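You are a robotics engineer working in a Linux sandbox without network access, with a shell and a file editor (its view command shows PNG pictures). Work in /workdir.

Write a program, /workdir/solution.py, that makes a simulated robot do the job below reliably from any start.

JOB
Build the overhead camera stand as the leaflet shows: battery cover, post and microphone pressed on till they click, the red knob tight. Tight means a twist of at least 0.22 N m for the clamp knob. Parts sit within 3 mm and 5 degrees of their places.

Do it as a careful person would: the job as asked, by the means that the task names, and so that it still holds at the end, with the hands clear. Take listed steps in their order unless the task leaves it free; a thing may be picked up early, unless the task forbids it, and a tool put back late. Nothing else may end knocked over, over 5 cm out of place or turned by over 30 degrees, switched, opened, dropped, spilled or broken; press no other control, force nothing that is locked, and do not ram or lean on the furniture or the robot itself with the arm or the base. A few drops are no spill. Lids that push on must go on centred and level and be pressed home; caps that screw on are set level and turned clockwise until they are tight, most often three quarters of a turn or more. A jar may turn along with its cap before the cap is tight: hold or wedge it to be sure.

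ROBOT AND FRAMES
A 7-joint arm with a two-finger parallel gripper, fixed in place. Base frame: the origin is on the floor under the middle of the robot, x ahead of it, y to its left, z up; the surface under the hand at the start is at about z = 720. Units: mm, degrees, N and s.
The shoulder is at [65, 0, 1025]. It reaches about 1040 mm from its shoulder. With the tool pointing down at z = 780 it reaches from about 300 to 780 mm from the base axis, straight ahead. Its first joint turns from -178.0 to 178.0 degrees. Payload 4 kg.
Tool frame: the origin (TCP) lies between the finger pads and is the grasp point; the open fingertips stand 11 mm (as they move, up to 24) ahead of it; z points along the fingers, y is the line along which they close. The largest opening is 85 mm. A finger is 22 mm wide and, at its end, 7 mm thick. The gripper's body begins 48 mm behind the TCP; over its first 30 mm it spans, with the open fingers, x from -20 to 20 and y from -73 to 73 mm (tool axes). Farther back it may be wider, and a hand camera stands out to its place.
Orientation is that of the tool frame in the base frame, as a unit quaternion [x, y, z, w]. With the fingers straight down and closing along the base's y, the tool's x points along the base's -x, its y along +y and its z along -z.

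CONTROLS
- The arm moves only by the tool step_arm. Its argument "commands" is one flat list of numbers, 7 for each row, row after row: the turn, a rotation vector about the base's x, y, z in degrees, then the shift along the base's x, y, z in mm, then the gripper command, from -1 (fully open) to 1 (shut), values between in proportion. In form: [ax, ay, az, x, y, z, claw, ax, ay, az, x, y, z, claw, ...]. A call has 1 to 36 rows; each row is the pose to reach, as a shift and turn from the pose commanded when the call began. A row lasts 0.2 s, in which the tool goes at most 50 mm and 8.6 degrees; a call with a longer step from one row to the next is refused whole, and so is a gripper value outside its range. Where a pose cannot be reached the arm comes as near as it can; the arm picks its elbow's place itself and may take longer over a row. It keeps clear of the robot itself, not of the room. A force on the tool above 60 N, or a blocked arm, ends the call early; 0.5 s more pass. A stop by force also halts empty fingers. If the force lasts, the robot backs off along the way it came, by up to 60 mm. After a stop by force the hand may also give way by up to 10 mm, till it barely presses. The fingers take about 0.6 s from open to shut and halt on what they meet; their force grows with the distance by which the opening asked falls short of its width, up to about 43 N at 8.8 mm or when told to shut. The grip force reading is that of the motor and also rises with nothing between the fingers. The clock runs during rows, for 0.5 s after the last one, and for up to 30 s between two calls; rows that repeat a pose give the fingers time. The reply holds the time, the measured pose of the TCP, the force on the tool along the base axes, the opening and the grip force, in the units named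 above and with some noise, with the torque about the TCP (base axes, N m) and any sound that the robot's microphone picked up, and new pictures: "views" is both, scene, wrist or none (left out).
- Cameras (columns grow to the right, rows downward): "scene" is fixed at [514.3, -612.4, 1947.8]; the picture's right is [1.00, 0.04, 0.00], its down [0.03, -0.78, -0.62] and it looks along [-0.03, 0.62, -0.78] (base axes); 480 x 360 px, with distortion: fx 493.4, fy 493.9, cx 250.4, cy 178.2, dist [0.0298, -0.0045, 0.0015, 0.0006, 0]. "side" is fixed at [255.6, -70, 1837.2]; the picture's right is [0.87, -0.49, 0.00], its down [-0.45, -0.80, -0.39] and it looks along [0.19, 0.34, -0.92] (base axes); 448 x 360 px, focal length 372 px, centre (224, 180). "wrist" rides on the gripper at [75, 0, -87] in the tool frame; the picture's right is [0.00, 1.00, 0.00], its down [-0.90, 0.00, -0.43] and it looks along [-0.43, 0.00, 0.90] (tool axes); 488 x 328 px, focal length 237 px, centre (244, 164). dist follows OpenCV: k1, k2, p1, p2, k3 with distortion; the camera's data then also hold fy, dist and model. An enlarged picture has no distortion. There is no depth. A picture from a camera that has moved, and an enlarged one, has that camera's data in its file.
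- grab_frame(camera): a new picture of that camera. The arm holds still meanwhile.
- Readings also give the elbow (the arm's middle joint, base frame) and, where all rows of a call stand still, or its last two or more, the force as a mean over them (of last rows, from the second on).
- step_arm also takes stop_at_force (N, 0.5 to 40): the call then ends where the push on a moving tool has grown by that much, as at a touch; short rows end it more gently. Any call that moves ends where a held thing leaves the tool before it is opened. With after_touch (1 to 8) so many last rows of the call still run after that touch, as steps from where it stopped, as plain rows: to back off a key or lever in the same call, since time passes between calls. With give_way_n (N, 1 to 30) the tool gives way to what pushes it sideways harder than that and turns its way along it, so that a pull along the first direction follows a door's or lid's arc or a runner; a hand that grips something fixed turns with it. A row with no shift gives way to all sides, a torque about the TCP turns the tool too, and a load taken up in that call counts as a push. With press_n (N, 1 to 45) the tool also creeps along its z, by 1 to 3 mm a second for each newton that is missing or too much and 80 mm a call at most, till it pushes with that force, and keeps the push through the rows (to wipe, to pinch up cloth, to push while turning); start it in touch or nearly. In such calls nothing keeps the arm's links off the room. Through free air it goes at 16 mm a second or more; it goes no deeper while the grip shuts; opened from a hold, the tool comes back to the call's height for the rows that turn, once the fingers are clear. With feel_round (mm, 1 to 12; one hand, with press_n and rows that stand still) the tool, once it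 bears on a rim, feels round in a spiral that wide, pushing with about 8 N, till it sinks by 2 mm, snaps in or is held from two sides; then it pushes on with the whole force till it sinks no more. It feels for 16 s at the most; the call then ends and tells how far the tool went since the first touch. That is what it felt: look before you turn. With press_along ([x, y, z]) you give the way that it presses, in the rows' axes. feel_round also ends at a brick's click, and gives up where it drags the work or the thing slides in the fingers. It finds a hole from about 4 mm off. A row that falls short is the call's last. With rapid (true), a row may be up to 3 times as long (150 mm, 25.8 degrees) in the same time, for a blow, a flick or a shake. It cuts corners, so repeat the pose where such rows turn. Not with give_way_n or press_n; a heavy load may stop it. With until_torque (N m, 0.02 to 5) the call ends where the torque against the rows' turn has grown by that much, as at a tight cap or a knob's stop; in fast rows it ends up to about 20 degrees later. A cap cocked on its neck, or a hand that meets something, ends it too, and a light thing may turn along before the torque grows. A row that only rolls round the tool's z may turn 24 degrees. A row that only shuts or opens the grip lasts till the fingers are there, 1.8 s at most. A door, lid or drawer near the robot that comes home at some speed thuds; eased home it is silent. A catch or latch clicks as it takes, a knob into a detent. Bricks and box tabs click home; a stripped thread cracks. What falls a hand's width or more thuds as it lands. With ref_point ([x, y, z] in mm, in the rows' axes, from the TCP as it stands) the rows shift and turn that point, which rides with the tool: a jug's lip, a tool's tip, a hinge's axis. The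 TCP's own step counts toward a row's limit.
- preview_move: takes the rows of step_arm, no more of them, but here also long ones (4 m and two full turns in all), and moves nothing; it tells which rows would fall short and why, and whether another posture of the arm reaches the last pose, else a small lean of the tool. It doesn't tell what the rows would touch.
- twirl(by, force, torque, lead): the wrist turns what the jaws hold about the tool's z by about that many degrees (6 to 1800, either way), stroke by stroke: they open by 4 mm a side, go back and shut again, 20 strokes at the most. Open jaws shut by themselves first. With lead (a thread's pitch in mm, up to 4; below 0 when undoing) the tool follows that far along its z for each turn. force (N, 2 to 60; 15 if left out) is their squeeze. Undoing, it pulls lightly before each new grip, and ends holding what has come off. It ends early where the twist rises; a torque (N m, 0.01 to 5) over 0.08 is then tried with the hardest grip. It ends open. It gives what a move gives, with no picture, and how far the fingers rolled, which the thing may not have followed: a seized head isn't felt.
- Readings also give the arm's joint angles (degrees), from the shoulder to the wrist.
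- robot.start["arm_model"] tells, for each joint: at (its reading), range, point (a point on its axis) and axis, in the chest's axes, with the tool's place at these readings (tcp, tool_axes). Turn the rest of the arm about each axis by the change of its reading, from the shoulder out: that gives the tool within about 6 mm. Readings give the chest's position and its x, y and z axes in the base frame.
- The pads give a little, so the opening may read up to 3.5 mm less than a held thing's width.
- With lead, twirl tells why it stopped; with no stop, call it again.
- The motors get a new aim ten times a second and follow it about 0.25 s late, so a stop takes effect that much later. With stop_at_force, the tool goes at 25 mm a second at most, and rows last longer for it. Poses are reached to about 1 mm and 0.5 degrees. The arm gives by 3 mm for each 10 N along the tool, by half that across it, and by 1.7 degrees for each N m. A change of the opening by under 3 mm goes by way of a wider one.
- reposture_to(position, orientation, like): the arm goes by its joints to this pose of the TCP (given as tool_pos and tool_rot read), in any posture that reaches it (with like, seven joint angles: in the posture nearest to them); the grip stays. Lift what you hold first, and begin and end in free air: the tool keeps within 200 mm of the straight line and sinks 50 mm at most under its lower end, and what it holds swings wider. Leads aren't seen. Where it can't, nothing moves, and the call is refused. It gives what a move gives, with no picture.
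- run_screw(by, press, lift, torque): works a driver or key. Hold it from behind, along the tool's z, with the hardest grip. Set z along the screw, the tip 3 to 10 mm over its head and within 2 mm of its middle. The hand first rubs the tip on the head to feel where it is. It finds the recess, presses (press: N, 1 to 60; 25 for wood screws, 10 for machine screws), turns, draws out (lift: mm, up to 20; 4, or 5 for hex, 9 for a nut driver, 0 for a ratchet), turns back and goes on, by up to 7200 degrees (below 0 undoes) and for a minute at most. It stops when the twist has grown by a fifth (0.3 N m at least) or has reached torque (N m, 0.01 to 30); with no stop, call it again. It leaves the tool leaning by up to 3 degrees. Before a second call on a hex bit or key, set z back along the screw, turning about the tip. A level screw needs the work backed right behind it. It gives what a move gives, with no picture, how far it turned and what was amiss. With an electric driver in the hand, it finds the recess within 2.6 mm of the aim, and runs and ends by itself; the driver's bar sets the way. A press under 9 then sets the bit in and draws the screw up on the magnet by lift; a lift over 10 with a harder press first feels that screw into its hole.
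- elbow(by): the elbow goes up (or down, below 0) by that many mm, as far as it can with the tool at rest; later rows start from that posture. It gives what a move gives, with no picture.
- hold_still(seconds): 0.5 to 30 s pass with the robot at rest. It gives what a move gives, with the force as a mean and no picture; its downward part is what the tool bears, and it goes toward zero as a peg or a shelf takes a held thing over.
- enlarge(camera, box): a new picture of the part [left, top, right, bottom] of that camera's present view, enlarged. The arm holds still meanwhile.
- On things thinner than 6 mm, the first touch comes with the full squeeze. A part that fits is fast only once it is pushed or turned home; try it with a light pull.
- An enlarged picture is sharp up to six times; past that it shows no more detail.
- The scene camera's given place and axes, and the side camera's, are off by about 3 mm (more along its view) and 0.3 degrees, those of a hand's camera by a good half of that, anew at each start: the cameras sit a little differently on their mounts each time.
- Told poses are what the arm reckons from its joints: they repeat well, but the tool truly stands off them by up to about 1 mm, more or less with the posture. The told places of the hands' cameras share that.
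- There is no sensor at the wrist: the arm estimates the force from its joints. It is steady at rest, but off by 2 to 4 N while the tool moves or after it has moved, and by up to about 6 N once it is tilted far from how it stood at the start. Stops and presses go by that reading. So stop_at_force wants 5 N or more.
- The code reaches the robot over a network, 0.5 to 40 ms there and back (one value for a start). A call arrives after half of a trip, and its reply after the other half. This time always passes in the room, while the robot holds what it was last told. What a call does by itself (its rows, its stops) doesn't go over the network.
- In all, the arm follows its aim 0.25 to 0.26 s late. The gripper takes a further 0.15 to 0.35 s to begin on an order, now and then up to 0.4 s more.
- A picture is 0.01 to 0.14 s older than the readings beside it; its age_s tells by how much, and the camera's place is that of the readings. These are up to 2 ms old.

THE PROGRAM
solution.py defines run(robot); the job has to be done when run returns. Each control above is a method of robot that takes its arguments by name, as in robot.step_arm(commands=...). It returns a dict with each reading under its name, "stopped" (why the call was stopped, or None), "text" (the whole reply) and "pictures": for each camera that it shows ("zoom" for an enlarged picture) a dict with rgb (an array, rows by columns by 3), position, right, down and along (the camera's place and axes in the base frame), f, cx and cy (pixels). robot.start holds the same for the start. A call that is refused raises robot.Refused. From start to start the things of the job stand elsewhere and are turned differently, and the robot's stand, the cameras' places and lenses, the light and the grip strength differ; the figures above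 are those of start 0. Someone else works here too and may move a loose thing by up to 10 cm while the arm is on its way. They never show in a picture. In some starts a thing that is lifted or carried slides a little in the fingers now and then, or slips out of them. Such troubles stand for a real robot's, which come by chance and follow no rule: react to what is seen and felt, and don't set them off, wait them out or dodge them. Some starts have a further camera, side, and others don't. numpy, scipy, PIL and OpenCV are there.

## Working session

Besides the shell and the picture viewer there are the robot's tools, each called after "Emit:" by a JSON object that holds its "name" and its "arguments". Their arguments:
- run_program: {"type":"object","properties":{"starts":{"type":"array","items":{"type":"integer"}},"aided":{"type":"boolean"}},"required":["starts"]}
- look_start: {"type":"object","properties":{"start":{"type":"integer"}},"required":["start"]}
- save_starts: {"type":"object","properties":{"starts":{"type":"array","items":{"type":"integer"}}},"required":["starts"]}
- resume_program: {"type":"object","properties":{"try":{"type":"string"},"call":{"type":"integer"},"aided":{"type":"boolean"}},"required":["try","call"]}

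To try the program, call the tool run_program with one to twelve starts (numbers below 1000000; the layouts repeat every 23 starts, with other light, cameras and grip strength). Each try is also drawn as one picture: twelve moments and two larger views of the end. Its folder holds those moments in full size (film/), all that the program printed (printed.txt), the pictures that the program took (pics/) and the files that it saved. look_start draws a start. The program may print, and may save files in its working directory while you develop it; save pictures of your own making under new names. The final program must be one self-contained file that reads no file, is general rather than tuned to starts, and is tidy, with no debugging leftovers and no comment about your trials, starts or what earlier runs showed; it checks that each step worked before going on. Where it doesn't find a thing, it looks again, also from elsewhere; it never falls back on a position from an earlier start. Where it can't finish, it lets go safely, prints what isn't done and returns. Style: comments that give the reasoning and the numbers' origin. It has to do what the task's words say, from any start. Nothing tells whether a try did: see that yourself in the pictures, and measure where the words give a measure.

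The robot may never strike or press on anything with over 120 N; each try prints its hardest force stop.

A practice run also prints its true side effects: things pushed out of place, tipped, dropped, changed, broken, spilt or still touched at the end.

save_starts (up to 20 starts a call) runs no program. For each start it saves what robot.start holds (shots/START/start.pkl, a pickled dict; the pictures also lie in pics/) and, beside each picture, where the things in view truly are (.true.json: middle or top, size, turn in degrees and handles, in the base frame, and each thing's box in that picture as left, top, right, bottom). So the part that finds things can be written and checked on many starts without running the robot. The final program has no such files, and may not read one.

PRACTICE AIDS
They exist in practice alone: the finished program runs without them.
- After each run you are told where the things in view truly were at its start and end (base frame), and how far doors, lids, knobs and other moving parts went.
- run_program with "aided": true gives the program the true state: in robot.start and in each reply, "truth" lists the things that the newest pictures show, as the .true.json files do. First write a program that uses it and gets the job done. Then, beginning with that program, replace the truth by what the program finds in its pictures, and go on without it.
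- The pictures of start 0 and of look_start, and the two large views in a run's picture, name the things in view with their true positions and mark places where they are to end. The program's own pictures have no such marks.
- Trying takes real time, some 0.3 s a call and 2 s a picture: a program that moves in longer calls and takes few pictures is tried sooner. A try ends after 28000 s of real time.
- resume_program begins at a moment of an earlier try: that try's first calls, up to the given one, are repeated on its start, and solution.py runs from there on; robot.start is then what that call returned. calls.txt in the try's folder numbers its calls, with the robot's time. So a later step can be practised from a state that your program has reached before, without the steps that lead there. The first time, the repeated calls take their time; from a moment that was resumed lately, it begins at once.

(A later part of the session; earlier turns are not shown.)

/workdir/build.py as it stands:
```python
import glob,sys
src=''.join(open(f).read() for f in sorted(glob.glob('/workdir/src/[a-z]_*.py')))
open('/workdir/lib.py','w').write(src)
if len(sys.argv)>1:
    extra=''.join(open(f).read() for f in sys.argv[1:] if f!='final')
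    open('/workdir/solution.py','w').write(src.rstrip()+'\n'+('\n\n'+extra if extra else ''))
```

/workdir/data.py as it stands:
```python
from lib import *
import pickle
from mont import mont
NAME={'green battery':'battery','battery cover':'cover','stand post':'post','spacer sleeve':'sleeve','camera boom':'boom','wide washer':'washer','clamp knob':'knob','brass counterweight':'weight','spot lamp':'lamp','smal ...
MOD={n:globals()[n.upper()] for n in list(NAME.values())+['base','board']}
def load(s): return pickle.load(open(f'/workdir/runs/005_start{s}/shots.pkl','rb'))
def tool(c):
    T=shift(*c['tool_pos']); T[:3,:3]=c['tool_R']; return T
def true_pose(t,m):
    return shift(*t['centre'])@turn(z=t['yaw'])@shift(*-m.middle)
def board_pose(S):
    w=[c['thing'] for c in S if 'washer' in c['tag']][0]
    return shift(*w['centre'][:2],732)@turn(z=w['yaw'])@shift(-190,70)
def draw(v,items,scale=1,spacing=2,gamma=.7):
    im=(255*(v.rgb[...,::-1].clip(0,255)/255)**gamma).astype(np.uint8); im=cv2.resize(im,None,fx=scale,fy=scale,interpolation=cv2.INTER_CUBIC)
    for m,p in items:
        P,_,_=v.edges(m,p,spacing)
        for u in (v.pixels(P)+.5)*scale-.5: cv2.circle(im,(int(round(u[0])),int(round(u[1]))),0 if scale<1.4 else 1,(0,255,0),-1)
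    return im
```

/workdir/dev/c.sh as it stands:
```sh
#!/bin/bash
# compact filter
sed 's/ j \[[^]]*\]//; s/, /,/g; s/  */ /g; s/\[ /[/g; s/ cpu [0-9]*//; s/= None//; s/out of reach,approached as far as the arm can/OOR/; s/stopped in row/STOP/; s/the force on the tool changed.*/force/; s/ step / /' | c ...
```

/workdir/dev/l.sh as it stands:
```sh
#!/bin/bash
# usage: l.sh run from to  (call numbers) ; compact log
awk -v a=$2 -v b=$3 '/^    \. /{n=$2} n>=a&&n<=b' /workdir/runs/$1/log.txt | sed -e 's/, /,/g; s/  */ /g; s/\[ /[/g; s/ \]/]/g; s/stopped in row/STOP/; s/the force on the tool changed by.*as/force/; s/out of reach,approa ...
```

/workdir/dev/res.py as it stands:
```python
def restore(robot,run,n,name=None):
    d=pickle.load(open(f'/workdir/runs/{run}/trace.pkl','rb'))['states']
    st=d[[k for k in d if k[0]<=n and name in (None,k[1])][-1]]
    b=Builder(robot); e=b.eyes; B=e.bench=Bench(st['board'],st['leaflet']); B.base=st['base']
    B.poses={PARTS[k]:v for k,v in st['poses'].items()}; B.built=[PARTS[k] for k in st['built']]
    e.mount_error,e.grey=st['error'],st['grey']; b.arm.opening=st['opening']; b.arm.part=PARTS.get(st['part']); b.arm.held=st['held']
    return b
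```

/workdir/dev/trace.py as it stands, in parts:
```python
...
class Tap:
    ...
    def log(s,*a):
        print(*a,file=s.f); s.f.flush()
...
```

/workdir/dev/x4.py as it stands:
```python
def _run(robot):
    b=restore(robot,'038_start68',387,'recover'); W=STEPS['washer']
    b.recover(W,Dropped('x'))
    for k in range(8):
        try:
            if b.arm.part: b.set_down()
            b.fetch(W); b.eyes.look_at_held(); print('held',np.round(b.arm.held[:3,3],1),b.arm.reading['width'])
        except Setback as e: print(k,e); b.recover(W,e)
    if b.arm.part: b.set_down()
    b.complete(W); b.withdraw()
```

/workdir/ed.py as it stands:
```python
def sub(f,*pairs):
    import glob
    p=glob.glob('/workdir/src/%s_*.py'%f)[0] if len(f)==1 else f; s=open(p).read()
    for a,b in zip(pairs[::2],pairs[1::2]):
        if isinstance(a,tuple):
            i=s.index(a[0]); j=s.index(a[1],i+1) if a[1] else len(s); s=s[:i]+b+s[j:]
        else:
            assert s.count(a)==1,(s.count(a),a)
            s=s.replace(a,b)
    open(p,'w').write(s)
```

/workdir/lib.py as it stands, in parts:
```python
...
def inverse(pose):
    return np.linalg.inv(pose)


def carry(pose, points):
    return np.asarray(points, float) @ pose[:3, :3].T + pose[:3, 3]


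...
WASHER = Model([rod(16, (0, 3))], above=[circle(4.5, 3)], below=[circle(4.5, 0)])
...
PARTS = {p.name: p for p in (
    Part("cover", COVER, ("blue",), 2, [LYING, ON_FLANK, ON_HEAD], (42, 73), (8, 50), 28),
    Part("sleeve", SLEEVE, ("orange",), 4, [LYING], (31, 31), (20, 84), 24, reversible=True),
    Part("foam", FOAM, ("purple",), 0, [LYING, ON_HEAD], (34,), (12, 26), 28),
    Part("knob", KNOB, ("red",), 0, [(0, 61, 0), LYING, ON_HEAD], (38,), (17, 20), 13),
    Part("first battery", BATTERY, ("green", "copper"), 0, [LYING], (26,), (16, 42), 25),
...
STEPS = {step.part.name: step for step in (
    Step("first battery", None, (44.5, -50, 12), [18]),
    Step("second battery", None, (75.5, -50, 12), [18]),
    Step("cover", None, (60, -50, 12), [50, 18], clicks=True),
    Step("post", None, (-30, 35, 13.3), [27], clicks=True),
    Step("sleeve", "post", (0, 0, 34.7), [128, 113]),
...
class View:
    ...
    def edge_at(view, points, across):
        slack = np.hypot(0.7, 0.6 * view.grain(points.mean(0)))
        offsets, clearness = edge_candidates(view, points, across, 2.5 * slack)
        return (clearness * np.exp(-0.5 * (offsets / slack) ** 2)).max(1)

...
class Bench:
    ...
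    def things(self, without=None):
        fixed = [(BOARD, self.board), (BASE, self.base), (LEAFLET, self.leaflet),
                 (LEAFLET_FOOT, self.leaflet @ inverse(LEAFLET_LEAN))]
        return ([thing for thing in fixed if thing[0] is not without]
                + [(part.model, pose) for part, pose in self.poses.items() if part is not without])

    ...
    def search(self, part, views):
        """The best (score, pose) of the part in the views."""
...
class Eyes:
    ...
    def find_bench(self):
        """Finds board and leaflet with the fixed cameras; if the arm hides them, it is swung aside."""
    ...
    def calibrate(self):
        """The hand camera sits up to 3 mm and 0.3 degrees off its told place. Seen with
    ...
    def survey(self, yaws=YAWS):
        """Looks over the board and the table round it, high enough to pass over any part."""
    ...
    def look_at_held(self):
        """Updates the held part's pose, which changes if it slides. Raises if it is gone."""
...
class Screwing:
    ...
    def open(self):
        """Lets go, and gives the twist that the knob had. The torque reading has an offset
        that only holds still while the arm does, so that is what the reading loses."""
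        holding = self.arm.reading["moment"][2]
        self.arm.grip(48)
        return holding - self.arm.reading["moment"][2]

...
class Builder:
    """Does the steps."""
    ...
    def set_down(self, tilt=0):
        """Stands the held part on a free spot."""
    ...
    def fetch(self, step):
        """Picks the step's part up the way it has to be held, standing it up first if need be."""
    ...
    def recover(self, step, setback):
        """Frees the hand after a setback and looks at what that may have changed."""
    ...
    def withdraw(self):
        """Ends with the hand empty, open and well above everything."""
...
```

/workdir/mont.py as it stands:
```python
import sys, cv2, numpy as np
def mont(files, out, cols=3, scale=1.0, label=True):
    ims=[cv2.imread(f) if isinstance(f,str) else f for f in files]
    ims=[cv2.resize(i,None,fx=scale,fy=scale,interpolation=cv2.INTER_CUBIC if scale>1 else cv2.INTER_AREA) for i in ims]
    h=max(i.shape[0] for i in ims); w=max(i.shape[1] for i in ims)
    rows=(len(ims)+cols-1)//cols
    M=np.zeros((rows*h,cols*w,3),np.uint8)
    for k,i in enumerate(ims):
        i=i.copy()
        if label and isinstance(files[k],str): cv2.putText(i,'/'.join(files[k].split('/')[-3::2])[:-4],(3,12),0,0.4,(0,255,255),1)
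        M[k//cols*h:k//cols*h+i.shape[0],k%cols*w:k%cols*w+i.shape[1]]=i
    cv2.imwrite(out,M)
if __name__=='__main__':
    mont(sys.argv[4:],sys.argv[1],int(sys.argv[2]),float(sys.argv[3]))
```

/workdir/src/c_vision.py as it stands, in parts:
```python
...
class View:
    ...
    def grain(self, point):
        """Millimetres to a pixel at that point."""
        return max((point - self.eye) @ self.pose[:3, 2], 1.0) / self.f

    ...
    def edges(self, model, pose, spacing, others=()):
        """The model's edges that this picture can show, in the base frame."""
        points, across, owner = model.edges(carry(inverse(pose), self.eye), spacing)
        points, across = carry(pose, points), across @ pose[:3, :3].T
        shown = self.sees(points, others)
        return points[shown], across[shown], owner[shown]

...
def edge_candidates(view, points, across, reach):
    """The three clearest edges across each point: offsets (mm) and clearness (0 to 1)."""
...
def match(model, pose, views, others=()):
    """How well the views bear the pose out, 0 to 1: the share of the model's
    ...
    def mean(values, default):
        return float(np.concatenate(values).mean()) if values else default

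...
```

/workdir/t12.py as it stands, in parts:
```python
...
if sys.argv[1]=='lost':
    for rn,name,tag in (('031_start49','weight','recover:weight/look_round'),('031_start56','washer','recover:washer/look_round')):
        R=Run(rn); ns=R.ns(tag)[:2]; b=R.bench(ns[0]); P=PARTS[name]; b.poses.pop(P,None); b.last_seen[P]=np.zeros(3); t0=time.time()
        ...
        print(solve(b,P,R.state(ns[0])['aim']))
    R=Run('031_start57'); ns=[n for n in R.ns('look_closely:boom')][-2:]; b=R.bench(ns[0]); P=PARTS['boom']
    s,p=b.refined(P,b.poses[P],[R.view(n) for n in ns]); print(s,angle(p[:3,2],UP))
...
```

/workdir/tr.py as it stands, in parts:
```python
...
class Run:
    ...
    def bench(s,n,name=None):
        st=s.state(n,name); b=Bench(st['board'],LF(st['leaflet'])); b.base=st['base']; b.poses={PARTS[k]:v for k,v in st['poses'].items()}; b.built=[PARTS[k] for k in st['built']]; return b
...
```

```bash
cd /workdir; dev/l.sh 040_start68 24 135 | dev/c.sh 150 | awk '/> pick/{on=1} on||/fitting_grip washer =|shoving|righting washer =/{print} /! pick|< pick/{on=0}' | grep -v "check_neigh" | head -70
```

```text
 < fitting_grip washer = grip(pitch 0 tcp [0. 0. 23.] open 56 lift [0. 0. 35.]) 
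 > pick washer grip(pitch 0 tcp [0. 0. 23.] open 56 lift [0. 0. 35.]) @ 63
 . 64 20 t 881.2 [528.8,343.3,933.4] F [0.4,0.9,-0.3] Mz 0.18 w 56.4 0.0 
 match washer 0.51 ERR [39. -249.6 152.5] tilt 8.6/55 yaw -121.2/-7.0
 . 66 3 9.0 t 882.4 [528.1,347.4,920.3] F [0.5,0.1,-0.6] Mz 0.19 w 56.4 0.1 
 . 67 4 9.0 t 883.7 [529.5,347.9,908.2] F [1.1,0.6,-0.4] Mz 0.21 w 56.4 0.0 
 . 68 2 t 885.0 [529.4,348.5,908.0] F [1.7,0.7,-1.4] Mz 0.21 w 42.4 0.0 
 . 69 5 6.0 t 886.5 [529.5,348.5,903.9] F [1.4,1.5,-0.5] Mz 0.34 w 42.4 0.1 
 . 70 2 t 888.0 [530.0,348.7,903.8] F [1.0,1.5,-0.8] Mz 0.23 w 0.0 33.7 
 . 71 2 t 889.5 [530.0,348.7,903.9] F [0.9,1.3,-0.7] Mz 0.21 w 56.0 0.0 
 . 72 2 t 890.4 [527.7,344.4,933.7] F [0.1,1.4,-1.5] Mz 0.01 w 56.0 0.0 
 ! pick SETBACK the fingers didn't close on it
 < righting washer = grip(pitch 0 tcp [0. 0. 23.] open 46 lift [0. 0. 35.]) 0 
 > pick washer grip(pitch 0 tcp [0. 0. 23.] open 46 lift [0. 0. 35.]) @ 80
 . 81 23 t 911.4 [531.0,343.1,957.9] F [-0.6,0.2,-0.4] Mz -0.03 w 46.1 0.1 
 match washer 0.51 ERR [35.7 -256.7 149.8] tilt 0.0/55 yaw 95.7/-7.0
 . 83 6 9.0 t 913.2 [527.7,344.3,931.3] F [0.4,0.8,-0.6] Mz 0.04 w 46.1 0.0 
 . 84 7 9.0 t 915.1 [527.5,343.7,905.7] F [-0.3,0.5,-1.4] Mz 0.21 w 46.1 0.0 
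 . 85 2 t 916.5 [527.5,343.7,905.8] F [-0.2,0.3,-1.6] Mz 0.23 w 42.0 0.0 
 . 86 7 6.0 t 918.4 [528.0,343.8,901.7] F [-0.8,0.5,1.2] Mz 0.28 w 42.4 0.3 
 . 87 2 t 919.9 [527.5,343.6,900.1] F [-0.4,-0.3,-1.5] Mz -0.06 w 0.0 32.9 
 . 88 2 t 921.4 [528.0,343.9,900.1] F [1.5,0.1,-1.1] Mz 0.0 w 46.1 0.1 
 . 89 3 t 922.5 [527.6,344.1,958.5] F [0.4,0.0,-0.8] Mz -0.01 w 46.1 0.0 
 ! pick SETBACK the fingers didn't close on it
 < shoving washer  None 
 < shoving washer  None 
 < fitting_grip washer = grip(pitch 0 tcp [0. 0. 23.] open 37 lift [0. 0. 35.]) 
 > pick washer grip(pitch 0 tcp [0. 0. 23.] open 37 lift [0. 0. 35.]) @ 113
 . 114 10 t 970.4 [528.8,343.1,936.7] F [-0.8,0.5,-0.1] Mz 0.09 w 36.8 0.0 
 match washer 0.25 ERR [43.1 -249.7 155.4] tilt 9.9/55 yaw -128.1/-7.0
 . 116 3 9.0 t 971.5 [532.2,346.2,924.1] F [0.1,0.4,0.0] Mz 0.24 w 36.8 0.0 
 . 117 4 9.0 t 972.8 [532.1,347.6,910.3] F [0.8,0.7,0.2] Mz 0.05 w 36.8 0.0 
 . 118 2 t 973.7 [532.2,347.7,910.8] F [1.1,0.8,0.1] Mz 0.1 w 36.8 0.0 
 . 119 5 6.0 t 975.2 [533.0,348.8,906.3] F [1.4,1.0,0.4] Mz 0.17 w 36.8 0.1 
 . 120 2 t 976.6 [533.0,348.7,906.3] F [1.4,0.9,0.0] Mz 0.15 w 0.0 35.3 
 . 121 2 t 978.1 [533.0,348.7,906.3] F [1.4,1.1,0.1] Mz 0.16 w 36.8 0.0 
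 . 122 2 t 979.0 [529.8,344.6,936.0] F [0.7,-0.2,0.0] Mz 0.06 w 36.8 0.1 
 ! pick SETBACK the fingers didn't close on it
```

```bash
cd /workdir && dev/l.sh 040_start68 8 63 | dev/c.sh 130 | grep -v "^ \. " | head -50; OMP_NUM_THREADS=1 python3 tr.py 040_start68 10 12 14 16 18 20
```

```text
 match washer 0.39 ERR [14.4 -18. 4.7] tilt 4.2/25 yaw -44.9/27.0
 match washer 0.41 ERR [17.4 -10.9 2.3] tilt 15.3/25 yaw -108.8/27.0
 < inspect washer = False 
 < look_round [444. 431. 896.]  
< recover washer  
> fetch washer @ 16
 match washer 0.37 ERR [14. -10.4 1.] tilt 16.6/25 yaw -112.5/27.0
 < search washer = 0.77 [425.1 446.8 889.3]/22 ERR [-2.3 -0.8 -4.3] tilt 22.5/25 yaw 126.4/27.0
 match washer 0.85 ERR [-0.5 0.5 1.4] tilt 25.3/25 yaw 132.8/27.0
 < look_closely washer = True 
 < fitting_grip washer = grip(pitch 0 tcp [0. 0. 23.] open 56 lift [0. 0. 35.]) 
 > pick washer grip(pitch 0 tcp [0. 0. 23.] open 56 lift [0. 0. 35.]) @ 24
 < check_neighbours washer = True 
 match washer 0.90 ERR [-0.6 0.9 1.4] tilt 25.3/25 yaw 132.7/27.0
 ! pick SETBACK the fingers didn't close on it
! fetch SETBACK the fingers didn't close on it
> recover washer the fingers didn't close on it @ 34
 > back_off 0 @ 34
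 < back_off 0  
 match base 0.60 ERR [0.5 -0.4 0.2] tilt 0.1/0 yaw -45.0/-45.0
 match base 0.60 ERR [0.5 -0.3 0.2] tilt 0.1/0 yaw -45.0/-45.0
 < find_base  ERR [0.5 -0.3 0.2] tilt 0.1/0 yaw -45.0/-45.0
< recover washer  
> fetch washer @ 39
 match washer 0.36 ERR [-67.6 -151.6 162.] tilt 49.6/55 yaw 112.4/-7.0
 < search washer = 0.39 [393.5 478.2 881.]/8 ERR [-98.6 -122.9 148.5] tilt 7.5/55 yaw -136.6/-7.0
 match washer 0.36 ERR [-68.1 -149.7 155.3] tilt 37.1/55 yaw 129.6/-7.0
 < search washer = 0.38 [390.3 480.7 882.3]/0 ERR [-101.7 -120.3 149.8] tilt 0.0/55 yaw -63.5/-7.0
 match washer 0.35 ERR [-68.1 -149.6 155.5] tilt 35.5/55 yaw 130.5/-7.0
 < search washer = 0.39 [393.4 478.2 881.]/7 ERR [-98.7 -122.9 148.5] tilt 7.3/55 yaw -129.9/-7.0
 < look_closely washer = False 
 < search washer = 0.58 [530.2 352.1 882.4]/0 ERR [38.2 -248.9 149.9] tilt 0.0/55 yaw -71.3/-7.0
 < search washer = 0.44 [533.3 349.7 887.]/10 ERR [41.1 -251.6 154.5] tilt 9.7/55 yaw -125.2/-7.0
 < look_closely washer = True 
 < look_round [426. 449. 896.]  
 match washer 0.51 ERR [40.7 -251.8 152.6] tilt 8.6/55 yaw -121.1/-7.0
 match washer 0.45 ERR [40. -251.8 149.9] tilt 0.0/55 yaw -121.3/-7.0
 < search washer = 0.00 None 
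 < look_closely washer = True 
 < fitting_grip washer  
 > stand_up washer 1.00 @ 63
 < righting washer  None 
 < stand_up washer = False 
 < fitting_grip washer = grip(pitch 0 tcp [0. 0. 23.] open 56 lift [0. 0. 35.]) 
 > pick washer grip(pitch 0 tcp [0. 0. 23.] open 56 lift [0. 0. 35.]) @ 63
```

View /workdir/tmp/v.png

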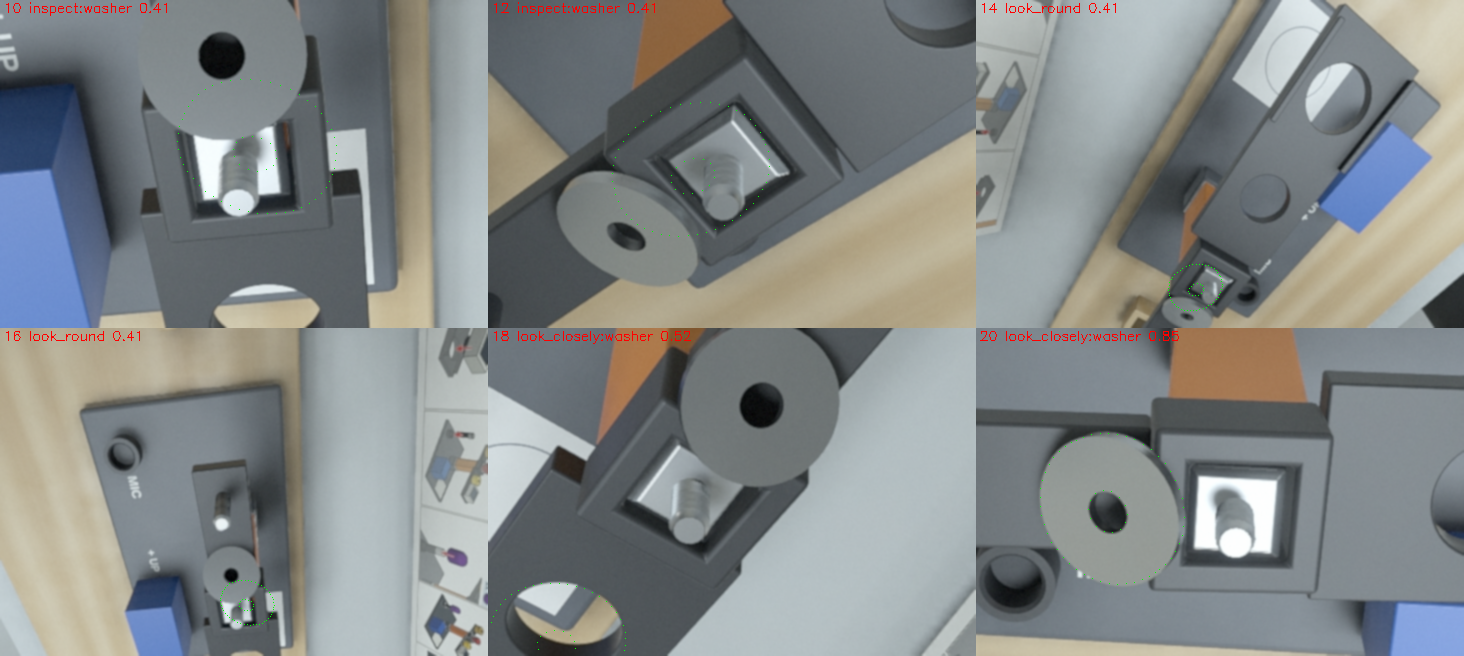

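```bash
cd /workdir && dev/l.sh 040_start68 25 33 | dev/c.sh 150; cat > tmp/q.py <<'E'
import glob,re
T=[];F=[]
for f in sorted(glob.glob('runs/0[234]*/log.txt')):
    L=open(f).read().split('\n')
    for i,l in enumerate(L):
        m=re.search(r'(?:match washer|search washer =) ([\d.]+).*ERR \[(.*?)\]',l)
        if m:
            e=max(abs(float(v)) for v in m[2].split())
            nxt=next(x for x in L[i:] if re.match(r' *[<!>] ',x) or not x).split()[1:2]
            (T if e<3 else F if e>8 else []).append((float(m[1]),*nxt,f[5:8]))
print(len(T),sorted(T)[:25]); print(sorted(F)[-12:])
E
python3 tmp/q.py; grep -n "^def match" -A32 src/c_vision.py; grep -n "^class Model" -A32 src/a_geom.py
```

```text
 . 25 11 t 820.3 [412.7,463.5,938.5] F [0.1,0.9,-1.2] Mz 0.0 w 56.0 0.1 
 < check_neighbours washer = True 
 match washer 0.90 ERR [-0.6 0.9 1.4] tilt 25.3/25 yaw 132.7/27.0
 . 27 3 9.0 t 821.5 [416.9,459.5,927.3] F [0.2,-0.1,-0.5] Mz 0.0 w 56.0 0.0 
 . 28 4 9.0 t 822.8 [419.8,455.8,916.3] F [-0.2,-0.8,0.7] Mz 0.05 w 56.0 0.0 
 . 29 2 t 824.1 [419.7,455.8,916.3] F [-0.1,-0.4,0.7] Mz 0.0 w 42.0 0.0 
 . 30 5 6.0 t 825.6 [420.4,454.0,911.9] F [0.4,-0.4,-0.1] Mz 0.01 w 42.0 0.3 
 . 31 2 t 827.2 [420.2,454.4,912.5] F [-2.4,0.6,0.1] Mz 0.09 w 0.0 35.4 STOP 2: the held thing left the tool; the commande 
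 . 32 1 t 827.9 [421.6,455.1,912.4] F [-2.3,0.4,0.5] Mz 0.12 w 0.0 35.1 
 . 33 2 t 829.4 [421.7,454.6,912.0] F [-1.3,0.0,0.3] Mz 0.13 w 56.4 0.1 
609 [(0.62, 'look_closely', '022'), (0.62, 'look_closely', '023'), (0.63, 'look_closely', '022'), (0.63, 'look_closely', '022'), (0.63, 'look_closely', '022'), (0.64, 'look_closely', '023'), (0.64, 'look_closely', '023'), (0.64, 'look_closely', '023'), (0.64, 'look_closely', '037'), (0.66, 'look_closely', '022'), (0.66, 'look_closely', '023'), (0.66, 'look_closely', '038'), (0.67, 'look_at_held', '023'), (0.67, 'look_closely', '022'), (0.67, 'look_closely', '023'), (0.68, 'look_at_held', '023'), (0.68, 'look_at_held', '023'), (0.68, 'look_closely', '023'), (0.68, 'look_closely', '037'), (0.68, 'pick', '022'), (0.68, 'pick', '031'), (0.69, 'look_closely', '022'), (0.69, 'look_closely', '022'), (0.69, 'look_closely', '022'), (0.7, 'look_closely', '022')]
[(0.51, 'search', '040'), (0.52, 'search', '040'), (0.53, 'search', '022'), (0.53, 'search', '040'), (0.55, 'search', '040'), (0.55, 'search', '040'), (0.55, 'search', '040'), (0.56, 'search', '031'), (0.58, 'search', '040'), (0.63, 'search', '040'), (0.64, 'search', '040'), (0.74, 'search', '040')]
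202:def match(model, pose, views, others=()):
203-    """How well the views bear the pose out, 0 to 1: the share of the model's
204-    edges that are there, less for edges that shouldn't be, and for paint that
205-    is missing inside or spills outside."""
206-    def edge_at(view, points, across):
207-        slack = np.hypot(0.7, 0.6 * view.grain(points.mean(0)))
208-        offsets, clearness = edge_candidates(view, points, across, 2.5 * slack)
209-        return (clearness * np.exp(-0.5 * (offsets / slack) ** 2)).max(1)
210-
211-    def mean(values, default):
212-        return float(np.concatenate(values).mean()) if values else default
213-
214-    support, inside, outside = [], [], []
215-    doubt, weight = 0.0, 0.02
216-    for view in views:
217-        points, across, owner = view.edges(model, pose, model.spacing, others)
218-        if len(points) < 8:
219-            continue
220-        support.append(edge_at(view, points, across))
221-        for line in model.plain:
222-            dots, along = spaced(carry(pose, line), model.spacing)
223-            # Seen at a grazing angle, the line merges with the outline.
224-            squareness = unit(view.eye - dots[0]) @ pose[:3, 2]
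225-            if squareness > 0.25 and view.sees(dots, others).mean() > 0.7:
226-                doubt += (squareness - 0.25) * edge_at(view, dots, unit(np.cross(along, dots - view.eye))).mean()
227-                weight += squareness - 0.25
228-        grain = view.grain(points.mean(0))
229-        for colour, inner, outer in view.paint(model, pose, points, across, owner, max(2.0, 2 * grain)):
230-            if len(inner):
231-                inside.append(view.painted(colour, inner[None])[0])
232-            if len(outer) and COLOURS.get(colour, [None])[0]:
233-                outside.append(view.painted(colour, outer[None])[0])
234-    return (mean(support, 0.0) * (1 - 0.5 * doubt / weight)
132:class Model:
133-    """Solids, and the rims (holes, prints, creases) seen from above and below.
134-    plain: lines on its top that show no edge, but would if it were upside down."""
135-
136-    def __init__(self, solids, above=(), below=(), plain=(), coarsest=6.0):
137-        self.solids, self.plain = solids, plain
138-        self.rims = [(rim, 1) for rim in above] + [(rim, -1) for rim in below]
139-        self.corners = np.vstack([s.corners for s in solids])
140-        low, high = self.corners.min(0), self.corners.max(0)
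141-        self.middle, self.size = (low + high) / 2, high - low
142-        self.radius = np.linalg.norm(self.corners - self.middle, axis=1).max()
143-        self.spacing = np.clip(self.radius / 30, 1.2, 3.0)  # of the edge points that a fit uses
144-        self.bulk = Bulk([(self, np.eye(4))])
145-        self.skin = Skin(solids, coarsest)
146-
147-    def edges(self, eye, spacing):
148-        """Points on the edges that an eye (in the model's frame) sees, the
149-        direction across each (outward on an outline), and whose it is: the
150-        index of a solid, or after these of a rim."""
151-        found = []
152-        for index, solid in enumerate(self.solids):
153-            ahead = unit(solid.middle - eye)
154-            right = unit(np.array([ahead[1], -ahead[0] + 1e-6, 0.0]))
155-            seen = (solid.corners - eye) @ np.array([right, np.cross(ahead, right), ahead]).T
156-            flat = (1000 * seen[:, :2] / seen[:, 2:]).astype(np.float32)
157-            hull = cv2.convexHull(flat, returnPoints=False)[:, 0]
158-            found.append((*spaced(solid.corners[hull], spacing), index))
159-        for index, (rim, side) in enumerate(self.rims, len(self.solids)):
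160-            if side * unit(eye - rim[0])[2] > 0.15:
161-                found.append((*spaced(rim, spacing), index))
162-        points = np.vstack([f[0] for f in found])
163-        across = unit(np.cross(np.vstack([f[1] for f in found]), points - eye))
164-        owner = np.concatenate([np.full(len(f[0]), f[2]) for f in found])
```

```bash
cd /workdir && sed -n 234,238p src/c_vision.py; cat > tmp/q.py <<'E'
from tr import *
import glob
def parts(pose,views,others):
    o=[];h=[]
    for view in views:
        points,across,owner=view.edges(WASHER,pose,WASHER.spacing,others)
        if len(points)<8: continue
        slack=np.hypot(.7,.6*view.grain(points.mean(0))); offs,cl=edge_candidates(view,points,across,2.5*slack)
        s=(cl*np.exp(-.5*(offs/slack)**2)).max(1); o+=list(s[owner==0]); h+=list(s[owner>0])
    return np.mean(o),np.mean(h) if h else -1,len(h)
T=[];F=[]
for r in ['040_start68','038_start68','038_start63','038_start64','037_start60','037_start61','037_start59','037_start65','037_start66','031_start50','031_start53','031_start56','031_start57']:
    R=Run(r); seen=set()
    for n,tag,name,pose,ns,sc in R.fits:
        if name!='washer' or sc<.4 or None in ns: continue
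        key=(tuple(ns),tuple(np.round(pose[:3,3]/4)))
        if key in seen: continue
        seen.add(key)
        tr=[t for k in ns for t in (R.shots[k]['truth'] or []) if 'washer' in t['name']]
        e=np.linalg.norm(carry(pose,WASHER.middle)-tr[-1]['centre']) if tr else 999
        b=R.bench(n); x=parts(pose,[R.view(k) for k in ns],b.things(PARTS['washer']))
        rec=(round(float(x[1]),2),round(float(x[0]),2),x[2],round(float(sc),2),tag.split('/')[-1].split(':')[0][-6:])
        if e<3.5: T.append(rec)
        elif e>10: F.append(rec+(r[:3],n,np.round(carry(inverse(b.base),pose[:3,3])).tolist()))
print(len(T)); print(*sorted(T)[:22],sep='\n'); print(len(F)); print(*sorted(F,key=lambda f:-f[3])[:22],sep='\n')
E
OMP_NUM_THREADS=1 python3 -c "exec(open('tmp/q.py').read())"
```

```text
    return (mean(support, 0.0) * (1 - 0.5 * doubt / weight)
            * (0.3 + 0.7 * mean(inside, 1.0)) * (1 - 0.7 * mean(outside, 0.0)))


def scan(model, pose, offsets, views, tolerance):
137
(0.55, 0.81, 14, 0.79, 'losely')
(0.57, 0.64, 46, 0.63, 'search')
(0.57, 0.85, 23, 0.78, 't_held')
(0.62, 0.91, 46, 0.84, 'search')
(0.62, 0.91, 46, 0.85, 'losely')
(0.63, 0.73, 28, 0.72, 'search')
(0.65, 0.73, 46, 0.71, 'search')
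(0.66, 0.89, 17, 0.87, 'losely')
(0.67, 0.68, 46, 0.68, 'losely')
(0.69, 0.84, 46, 0.81, 'search')
(0.69, 0.96, 23, 0.9, 'pick')
(0.7, 0.81, 11, 0.8, '_round')
(0.7, 0.81, 27, 0.8, 'search')
(0.7, 0.88, 16, 0.85, '_round')
(0.71, 0.72, 46, 0.72, 'losely')
(0.73, 0.8, 25, 0.79, 'losely')
(0.74, 0.86, 22, 0.85, 'losely')
(0.74, 0.94, 20, 0.92, 'losely')
(0.75, 0.88, 35, 0.86, 'search')
(0.75, 0.96, 19, 0.94, 'nspect')
(0.76, 0.68, 15, 0.69, 'pick')
(0.76, 0.81, 35, 0.8, 'search')
79
(0.07, 0.96, 23, 0.74, 'search', '040', 206, [89.0, 37.0, 149.0])
(0.06, 0.86, 23, 0.69, 'search', '040', 206, [89.0, 38.0, 150.0])
(0.02, 0.8, 23, 0.64, 'search', '040', 258, [93.0, 37.0, 150.0])
(0.01, 0.8, 23, 0.63, 'search', '040', 158, [93.0, 38.0, 150.0])
(-1.0, 0.63, 0, 0.63, 'search', '031', 254, [-54.0, -65.0, 8.0])
(0.67, 0.61, 10, 0.62, 'search', '031', 358, [24.0, -64.0, 11.0])
(0.02, 0.74, 23, 0.58, 'search', '040', 55, [86.0, 40.0, 150.0])
(-1.0, 0.58, 0, 0.58, 'search', '031', 242, [-90.0, -52.0, 15.0])
(-1.0, 0.56, 0, 0.56, 'search', '040', 190, [35.0, -57.0, 63.0])
(0.01, 0.83, 23, 0.55, 'search', '040', 130, [75.0, 36.0, 147.0])
(0.25, 0.72, 37, 0.55, 'search', '040', 218, [93.0, 37.0, 148.0])
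(0.14, 0.67, 46, 0.55, 'losely', '040', 226, [87.0, 38.0, 150.0])
(0.14, 0.67, 46, 0.55, 'search', '040', 226, [87.0, 38.0, 150.0])
(-1.0, 0.55, 0, 0.55, 'search', '031', 743, [-112.0, -66.0, 7.0])
(0.15, 0.63, 46, 0.53, 'search', '040', 134, [89.0, 39.0, 153.0])
(0.27, 0.6, 46, 0.53, 'losely', '040', 234, [83.0, 39.0, 152.0])
(0.27, 0.59, 46, 0.53, 'search', '040', 234, [82.0, 39.0, 152.0])
(-1.0, 0.53, 0, 0.53, 'search', '031', 358, [-90.0, -53.0, 17.0])
(0.29, 0.57, 16, 0.52, 'search', '040', 20, [28.0, 35.0, 150.0])
(0.14, 0.62, 46, 0.52, 'losely', '040', 170, [90.0, 39.0, 152.0])
(0.26, 0.59, 46, 0.52, 'search', '040', 194, [82.0, 37.0, 150.0])
(-1.0, 0.52, 0, 0.52, 'search', '031', 872, [-118.0, -65.0, 7.0])
```

```bash
cd /workdir && cat > tmp/e.py <<'E'
from ed import sub
sub('c','''    support, inside, outside = [], [], []
''','''    support, rims, inside, outside = [], [], [], []
''','''        support.append(edge_at(view, points, across))
''','''        support.append(edge_at(view, points, across))
        if owner.max() >= len(model.solids):
            rims.append(support[-1][owner >= len(model.solids)])
''','''    return (mean(support, 0.0) * (1 - 0.5 * doubt / weight)
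''','''    # Any round rim passes for the washer's outline; only its hole tells it apart.
    telling = min(2 * mean(rims, 0.3), 1.0) if model is WASHER else 1.0
    return (mean(support, 0.0) * telling * (1 - 0.5 * doubt / weight)
''')
E
python3 -c "exec(open('tmp/e.py').read())" && cat > dev/x4.py <<'E'
def _run(robot):
    b=Builder(robot); b.eyes.find_bench(); b.eyes.calibrate(); b.eyes.survey(); W=STEPS['washer']
    for k in range(7):
        try:
            if b.arm.part: b.set_down()
            b.fetch(W); b.eyes.look_at_held(); print('held',np.round(b.arm.held[:3,3],1),b.arm.reading['width'])
        except Setback as e: print(k,e); b.recover(W,e)
    b.withdraw()
E
python3 build.py dev/trace.py dev/res.py dev/x4.py
```

```text
(no output)
```

Emit:
{"name": "run_program", "arguments": {"starts": [68,62], "aided": true}}

```text
start 68: the program ran to its end; ended at 282 s after 208 calls; force stops 0; side effects: none; picture: runs/041_start68/film.png
truly, at the start (base frame, mm): green battery middle [280.0, 652.0, 757.0], turned 117.0 degrees; green battery middle [349.0, 573.0, 757.0], turned 86.0 degrees; spacer sleeve middle [201.0, 542.0, 778.0], turned 127.0 degrees; camera boom middle [301.0, 269.0, 751.0], turned -60.0 degrees; wide washer middle [487.0, 162.0, 741.0], turned -45.0 degrees; brass counterweight middle [562.0, 52.0, 743.0], turned -128.0 degrees; spot lamp middle [566.0, 141.0, 748.0], turned 53.0 degrees; small camera middle [762.0, 74.0, 742.0], turned -63.0 degrees; foam windscreen middle [419.0, 87.0, 740.0], turned 66.0 degrees; battery cover middle [131.0, 458.0, 760.0], turned -30.0 degrees; stand post middle [126.0, 658.0, 801.0], turned 156.0 degrees; clamp knob middle [664.0, 161.0, 745.0], turned -87.0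 degrees; pencil microphone middle [204.0, 643.0, 769.0], turned -45.0 degrees
truly, at the end (base frame, mm): green battery middle [280.0, 652.0, 757.0], turned 117.0 degrees; green battery middle [349.0, 573.0, 757.0], turned 86.0 degrees; spacer sleeve middle [201.0, 542.0, 778.0], turned 127.0 degrees; camera boom middle [301.0, 269.0, 751.0], turned -60.0 degrees; wide washer middle [629.0, 261.0, 733.0], turned -75.0 degrees; brass counterweight middle [562.0, 52.0, 743.0], turned -128.0 degrees; spot lamp middle [566.0, 141.0, 748.0], turned 53.0 degrees; small camera middle [762.0, 74.0, 742.0], turned -63.0 degrees; foam windscreen middle [419.0, 87.0, 740.0], turned 66.0 degrees; battery cover middle [131.0, 458.0, 760.0], turned -30.0 degrees; stand post middle [126.0, 658.0, 801.0], turned 156.0 degrees; clamp knob middle [664.0, 161.0, 745.0], turned -87.0 degrees; pencil microphone middle [204.0, 643.0, 769.0], turned -45.0 degrees; camera parts board middle [402.0, 346.0, 740.0], turned -45.0 degrees
truly, parts that move: door lever turns from 0 (shut) to 40 (open) degrees: -0 at the start, -0 to -0 on the way, -0 at the end
held [-0.3 -0.3 18.4] 31.6
held [-1.1 -0.5 23. ] 31.6
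held [-0.9 -0.3 22.8] 30.8
3 it has been moved
held [-1.5 -0.2 23.2] 30.8
held [-0.9 -0.4 22.7] 30.8
held [-0.7 -0.6 23.2] 30.8

start 62: the program ran to its end; ended at 283 s after 213 calls; force stops 0; side effects: none; picture: runs/041_start62/film.png
truly, at the start (base frame, mm): green battery middle [287.0, 573.0, 757.0], turned -58.0 degrees; green battery middle [141.0, 548.0, 757.0], turned 20.0 degrees; spacer sleeve middle [226.0, 588.0, 778.0], turned -66.0 degrees; camera boom middle [376.0, 315.0, 751.0], turned -45.0 degrees; wide washer middle [523.0, 197.0, 741.0], turned -45.0 degrees; brass counterweight middle [627.0, 178.0, 743.0], turned -36.0 degrees; spot lamp middle [689.0, 33.0, 736.0], turned 8.0 degrees; small camera middle [782.0, 215.0, 754.0], turned 153.0 degrees; foam windscreen middle [590.0, 64.0, 752.0], turned 110.0 degrees; battery cover middle [121.0, 691.0, 748.0], turned 129.0 degrees; stand post middle [319.0, 611.0, 813.0], turned 42.0 degrees; clamp knob middle [648.0, 88.0, 745.0], turned -40.0 degrees; pencil microphone middle [240.0, 678.0, 769.0], turned -45.0 degrees; camera stand base middle [477.0, 420.0, 752.0], turned -45.0 degrees; camera parts board middle [438.0, 381.0, 740.0], turned -45.0 degrees; camera stand leaflet middle [649.0, 595.0, 853.0], turned -55.0 degrees
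truly, at the end (base frame, mm): green battery middle [287.0, 573.0, 757.0], turned -58.0 degrees; green battery middle [141.0, 548.0, 757.0], turned 20.0 degrees; spacer sleeve middle [226.0, 588.0, 778.0], turned -66.0 degrees; camera boom middle [376.0, 315.0, 751.0], turned -45.0 degrees; wide washer middle [608.0, 268.0, 733.0], turned -31.0 degrees; brass counterweight middle [543.0, 150.0, 743.0], turned -35.0 degrees; spot lamp middle [689.0, 33.0, 736.0], turned 8.0 degrees; small camera middle [782.0, 215.0, 754.0], turned 153.0 degrees; foam windscreen middle [590.0, 64.0, 752.0], turned 110.0 degrees; battery cover middle [121.0, 691.0, 748.0], turned 129.0 degrees; stand post middle [320.0, 611.0, 813.0], turned 42.0 degrees; clamp knob middle [648.0, 88.0, 745.0], turned -40.0 degrees; pencil microphone middle [240.0, 678.0, 769.0], turned -45.0 degrees
truly, parts that move: door lever turns from 0 (shut) to 40 (open) degrees: -0 at the start, -0 to -0 on the way, -0 at the end
held [-0.4  0.5 19. ] 31.5
held [-1.6  0.6 22.9] 31.9
held [-1.2  0.2 23. ] 31.5
held [-1.5  0.5 23.1] 31.5
held [-1.4  0.6 23.3] 31.9
held [-0.7  0.6 22.9] 31.9
held [-1.8  0.7 23. ] 31.9
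```

```bash
cd /workdir && cat src/a_geom.py
```

```text
"""Builds the overhead camera stand, step by step as its leaflet shows.

Every part has a small 3D model. The models are searched for in pictures by
colour and outline and then fitted to the edges, which gives a part's full pose
to a few tenths of a millimetre: loose, in the hand, or in its place. The same
models, with one of the hand, are used to choose grips and ways that touch
nothing else. A part that lies or is out of the upright hand's reach is first
stood on a free spot; one that has fallen into a tight spot is pushed out of it.
Each part is lowered by touch, pressed or screwed where the job says so, and
looked at again before the next one is fetched.

Units: mm, degrees, N. A pose is a 4 x 4 matrix into the robot's base frame.
"""
import contextlib
import functools
import itertools
import re

import cv2
import numpy as np
from scipy.spatial import cKDTree
from scipy.spatial.transform import Rotation

UP = np.array([0.0, 0.0, 1.0])


# ---------------------------------------------------------------- geometry

def unit(v):
    return v / np.maximum(np.linalg.norm(v, axis=-1, keepdims=True), 1e-9)


def shift(x=0.0, y=0.0, z=0.0):
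    pose = np.eye(4)
    pose[:3, 3] = x, y, z
    return pose


def turn(x=0.0, y=0.0, z=0.0):
    """The pose of a rotation vector."""
    pose = np.eye(4)
    pose[:3, :3] = cv2.Rodrigues(np.radians([float(x), float(y), float(z)]))[0]
    return pose


def inverse(pose):
    return np.linalg.inv(pose)


def carry(pose, points):
    return np.asarray(points, float) @ pose[:3, :3].T + pose[:3, 3]


def turn_between(a, b):
    """The rotation vector, in base axes, that takes pose a to pose b."""
    return Rotation.from_matrix(b[:3, :3] @ a[:3, :3].T).as_rotvec(degrees=True)


def nudged(pose, pivot, rotation, translation=(0, 0, 0)):
    """The pose turned about a point and then shifted, both in base axes."""
    return shift(*(pivot + translation)) @ turn(*rotation) @ shift(*-pivot) @ pose


def heading(v):
    return np.degrees(np.arctan2(v[1], v[0]))


def angle(a, b):
    return np.degrees(np.arccos(np.clip(unit(a) @ unit(b), -1, 1)))


def wrapped(degrees, period=360.0):
    return (degrees + period / 2) % period - period / 2


def swing(a, b):
    """The shortest rotation vector that takes direction a to direction b."""
    return unit(np.cross(a, b)) * angle(a, b)


def spaced(corners, spacing):
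    """Evenly spaced points on a closed polygon, with its direction at each."""
    sides = np.roll(corners, -1, 0) - corners
    lengths = np.linalg.norm(sides, axis=1)
    ends = np.cumsum(lengths)
    count = max(int(ends[-1] / spacing), 6)
    along = (np.arange(count) + 0.5) * ends[-1] / count
    side = np.searchsorted(ends, along)
    direction = sides[side] / lengths[side, None]
    return corners[side] + direction * (along - ends[side] + lengths[side])[:, None], direction


class Solid:
    """A convex piece of a model. It is drawn from its corners; as an obstacle
    it counts as the box or upright cylinder round them."""

    def __init__(self, corners, colour, is_round):
        self.corners, self.colour, self.is_round = np.array(corners, float), colour, is_round
        low, high = self.corners.min(0), self.corners.max(0)
        self.middle, self.half = (low + high) / 2, (high - low) / 2


def box(xs, ys, zs, colour=None, rounding=0.0):
    """A box; a single number for xs or ys is a half width about zero."""
    spans = [(-s, s) if np.isscalar(s) else sorted(s) for s in (xs, ys, zs)]
    corners = np.array(list(itertools.product(*[(a + rounding, b - rounding) for a, b in spans])))
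    if rounding:
        octant = unit(np.array(list(itertools.product((0.0, 1.0, 2.4), repeat=3)))[1:])
        outward = np.sign(corners - corners.mean(0))
        corners = (corners[:, None] + rounding * outward[:, None] * octant).reshape(-1, 3)
    return Solid(corners, colour, False)


def circle(radius, z, x=0.0, y=0.0):
    a = np.linspace(0, 2 * np.pi, 48, endpoint=False)
    return np.stack([x + radius * np.cos(a), y + radius * np.sin(a), z + 0 * a], 1)


def oblong(half_x, half_y, z, x=0.0, y=0.0):
    return np.array([[x + i * half_x, y + j * half_y, z] for i, j in ((1, 1), (-1, 1), (-1, -1), (1, -1))])


def lathe(profile, colour=None, x=0.0, y=0.0):
    """A turned piece from its (radius, height) profile."""
    return Solid(np.vstack([circle(r, z, x, y) for r, z in profile]), colour, True)


def rod(radius, zs, colour=None, x=0.0, y=0.0):
    return lathe([(radius, z) for z in zs], colour, x, y)


class Model:
    """Solids, and the rims (holes, prints, creases) seen from above and below.
    plain: lines on its top that show no edge, but would if it were upside down."""

    def __init__(self, solids, above=(), below=(), plain=(), coarsest=6.0):
        self.solids, self.plain = solids, plain
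        self.rims = [(rim, 1) for rim in above] + [(rim, -1) for rim in below]
        self.corners = np.vstack([s.corners for s in solids])
        low, high = self.corners.min(0), self.corners.max(0)
        self.middle, self.size = (low + high) / 2, high - low
        self.radius = np.linalg.norm(self.corners - self.middle, axis=1).max()
        self.spacing = np.clip(self.radius / 30, 1.2, 3.0)  # of the edge points that a fit uses
        self.bulk = Bulk([(self, np.eye(4))])
        self.skin = Skin(solids, coarsest)

    def edges(self, eye, spacing):
        """Points on the edges that an eye (in the model's frame) sees, the
        direction across each (outward on an outline), and whose it is: the
        index of a solid, or after these of a rim."""
        found = []
        for index, solid in enumerate(self.solids):
            ahead = unit(solid.middle - eye)
            right = unit(np.array([ahead[1], -ahead[0] + 1e-6, 0.0]))
            seen = (solid.corners - eye) @ np.array([right, np.cross(ahead, right), ahead]).T
            flat = (1000 * seen[:, :2] / seen[:, 2:]).astype(np.float32)
            hull = cv2.convexHull(flat, returnPoints=False)[:, 0]
            found.append((*spaced(solid.corners[hull], spacing), index))
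        for index, (rim, side) in enumerate(self.rims, len(self.solids)):
            if side * unit(eye - rim[0])[2] > 0.15:
                found.append((*spaced(rim, spacing), index))
        points = np.vstack([f[0] for f in found])
        across = unit(np.cross(np.vstack([f[1] for f in found]), points - eye))
        owner = np.concatenate([np.full(len(f[0]), f[2]) for f in found])
        # A convex piece cannot hide its own outline.
        hidden = self.bulk.hides(points, eye) & (np.arange(len(self.solids))[:, None] != owner)
        shown = ~hidden.any(0)
        return points[shown], across[shown], owner[shown]


class Skin:
    """Dots all over some solids, to measure how near these come to other things."""

    def __init__(self, solids, coarsest):
        self.middles = np.array([s.middle for s in solids])
        self.radii = np.array([np.linalg.norm(s.half) for s in solids])
        patches = []
        for solid, spacing in zip(solids, np.clip(self.radii / 5, 5, coarsest)):
            ticks = [np.linspace(-1, 1, int(2 * half / spacing) + 2) for half in solid.half]
            dots = np.array(list(itertools.product(*ticks)))
            dots = dots[np.abs(dots).max(1) == 1]
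            if solid.is_round:
                dots[:, :2] = unit(dots[:, :2]) * np.abs(dots[:, :2]).max(1, keepdims=True)
            # A corner could poke in between sparse dots, so those stand off a little.
            patches.append(solid.middle + dots * (solid.half + max(spacing / 2 - 3, 0)))
        self.dots = np.vstack(patches)
        self.owners = np.repeat(np.arange(len(solids)), [len(p) for p in patches])


class Bulk:
    """The room that some posed models take up, as boxes and cylinders."""

    def __init__(self, posed):
        pieces = [(s, pose) for model, pose in posed for s in model.solids]
        self.axes = np.array([pose[:3, :3] for _, pose in pieces]).reshape(-1, 3, 3)
        self.middle = np.array([carry(pose, s.middle) for s, pose in pieces]).reshape(-1, 1, 3)
        self.half = np.array([s.half for s, _ in pieces]).reshape(-1, 1, 3)
        self.is_round = np.array([s.is_round for s, _ in pieces], bool)

    @property
    def tops(self):
        return self.middle[:, 0, 2] + (np.abs(self.axes[:, 2]) * self.half[:, 0]).sum(1)

    def distances(self, points, which=slice(None)):
        """From each piece to each point; below zero inside."""
        local = (points - self.middle[which]) @ self.axes[which]
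        half, is_round = self.half[which], self.is_round[which]
        out = np.abs(local) - half
        out[is_round, :, 0] = np.hypot(local[is_round, :, 0], local[is_round, :, 1]) - half[is_round, :, 0]
        out[is_round, :, 1] = -1e3
        return np.linalg.norm(np.maximum(out, 0), axis=2) + np.minimum(out.max(2), 0)

    def gap(self, skin, pose, enough=25.0):
        """The least room between the pieces and a posed skin, up to `enough`."""
        near = self.distances(carry(pose, skin.middles)) < skin.radii + enough
        dots = carry(pose, skin.dots[near.any(0)[skin.owners]])
        return self.distances(dots, near.any(1)).min(initial=enough)

    def hides(self, points, eye):
        """For each piece and point: does the piece stand between it and the eye?"""
        start = (points - self.middle) @ self.axes
        way = unit(eye - points) @ self.axes + 1e-9
        a, b = (-self.half - start) / way, (self.half - start) / way
        enter, leave = np.minimum(a, b).max(2), np.maximum(a, b).min(2)
        if self.is_round.any():
            s, w = start[self.is_round, :, :2], way[self.is_round, :, :2]
            ww, sw = (w * w).sum(2), (s * w).sum(2)
            chord = np.sqrt(np.maximum(sw ** 2 - ww * ((s * s).sum(2) - self.half[self.is_round, :, 0] ** 2), 0))
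            enter[self.is_round] = np.maximum(enter[self.is_round], (-sw - chord) / ww)
            leave[self.is_round] = np.minimum(leave[self.is_round], (-sw + chord) / ww)
        # Merely grazing a piece, as an edge does where two pieces join, hides nothing.
        return np.minimum(leave, np.linalg.norm(eye - points, axis=1)) - np.maximum(enter, 0) > 0.4
```

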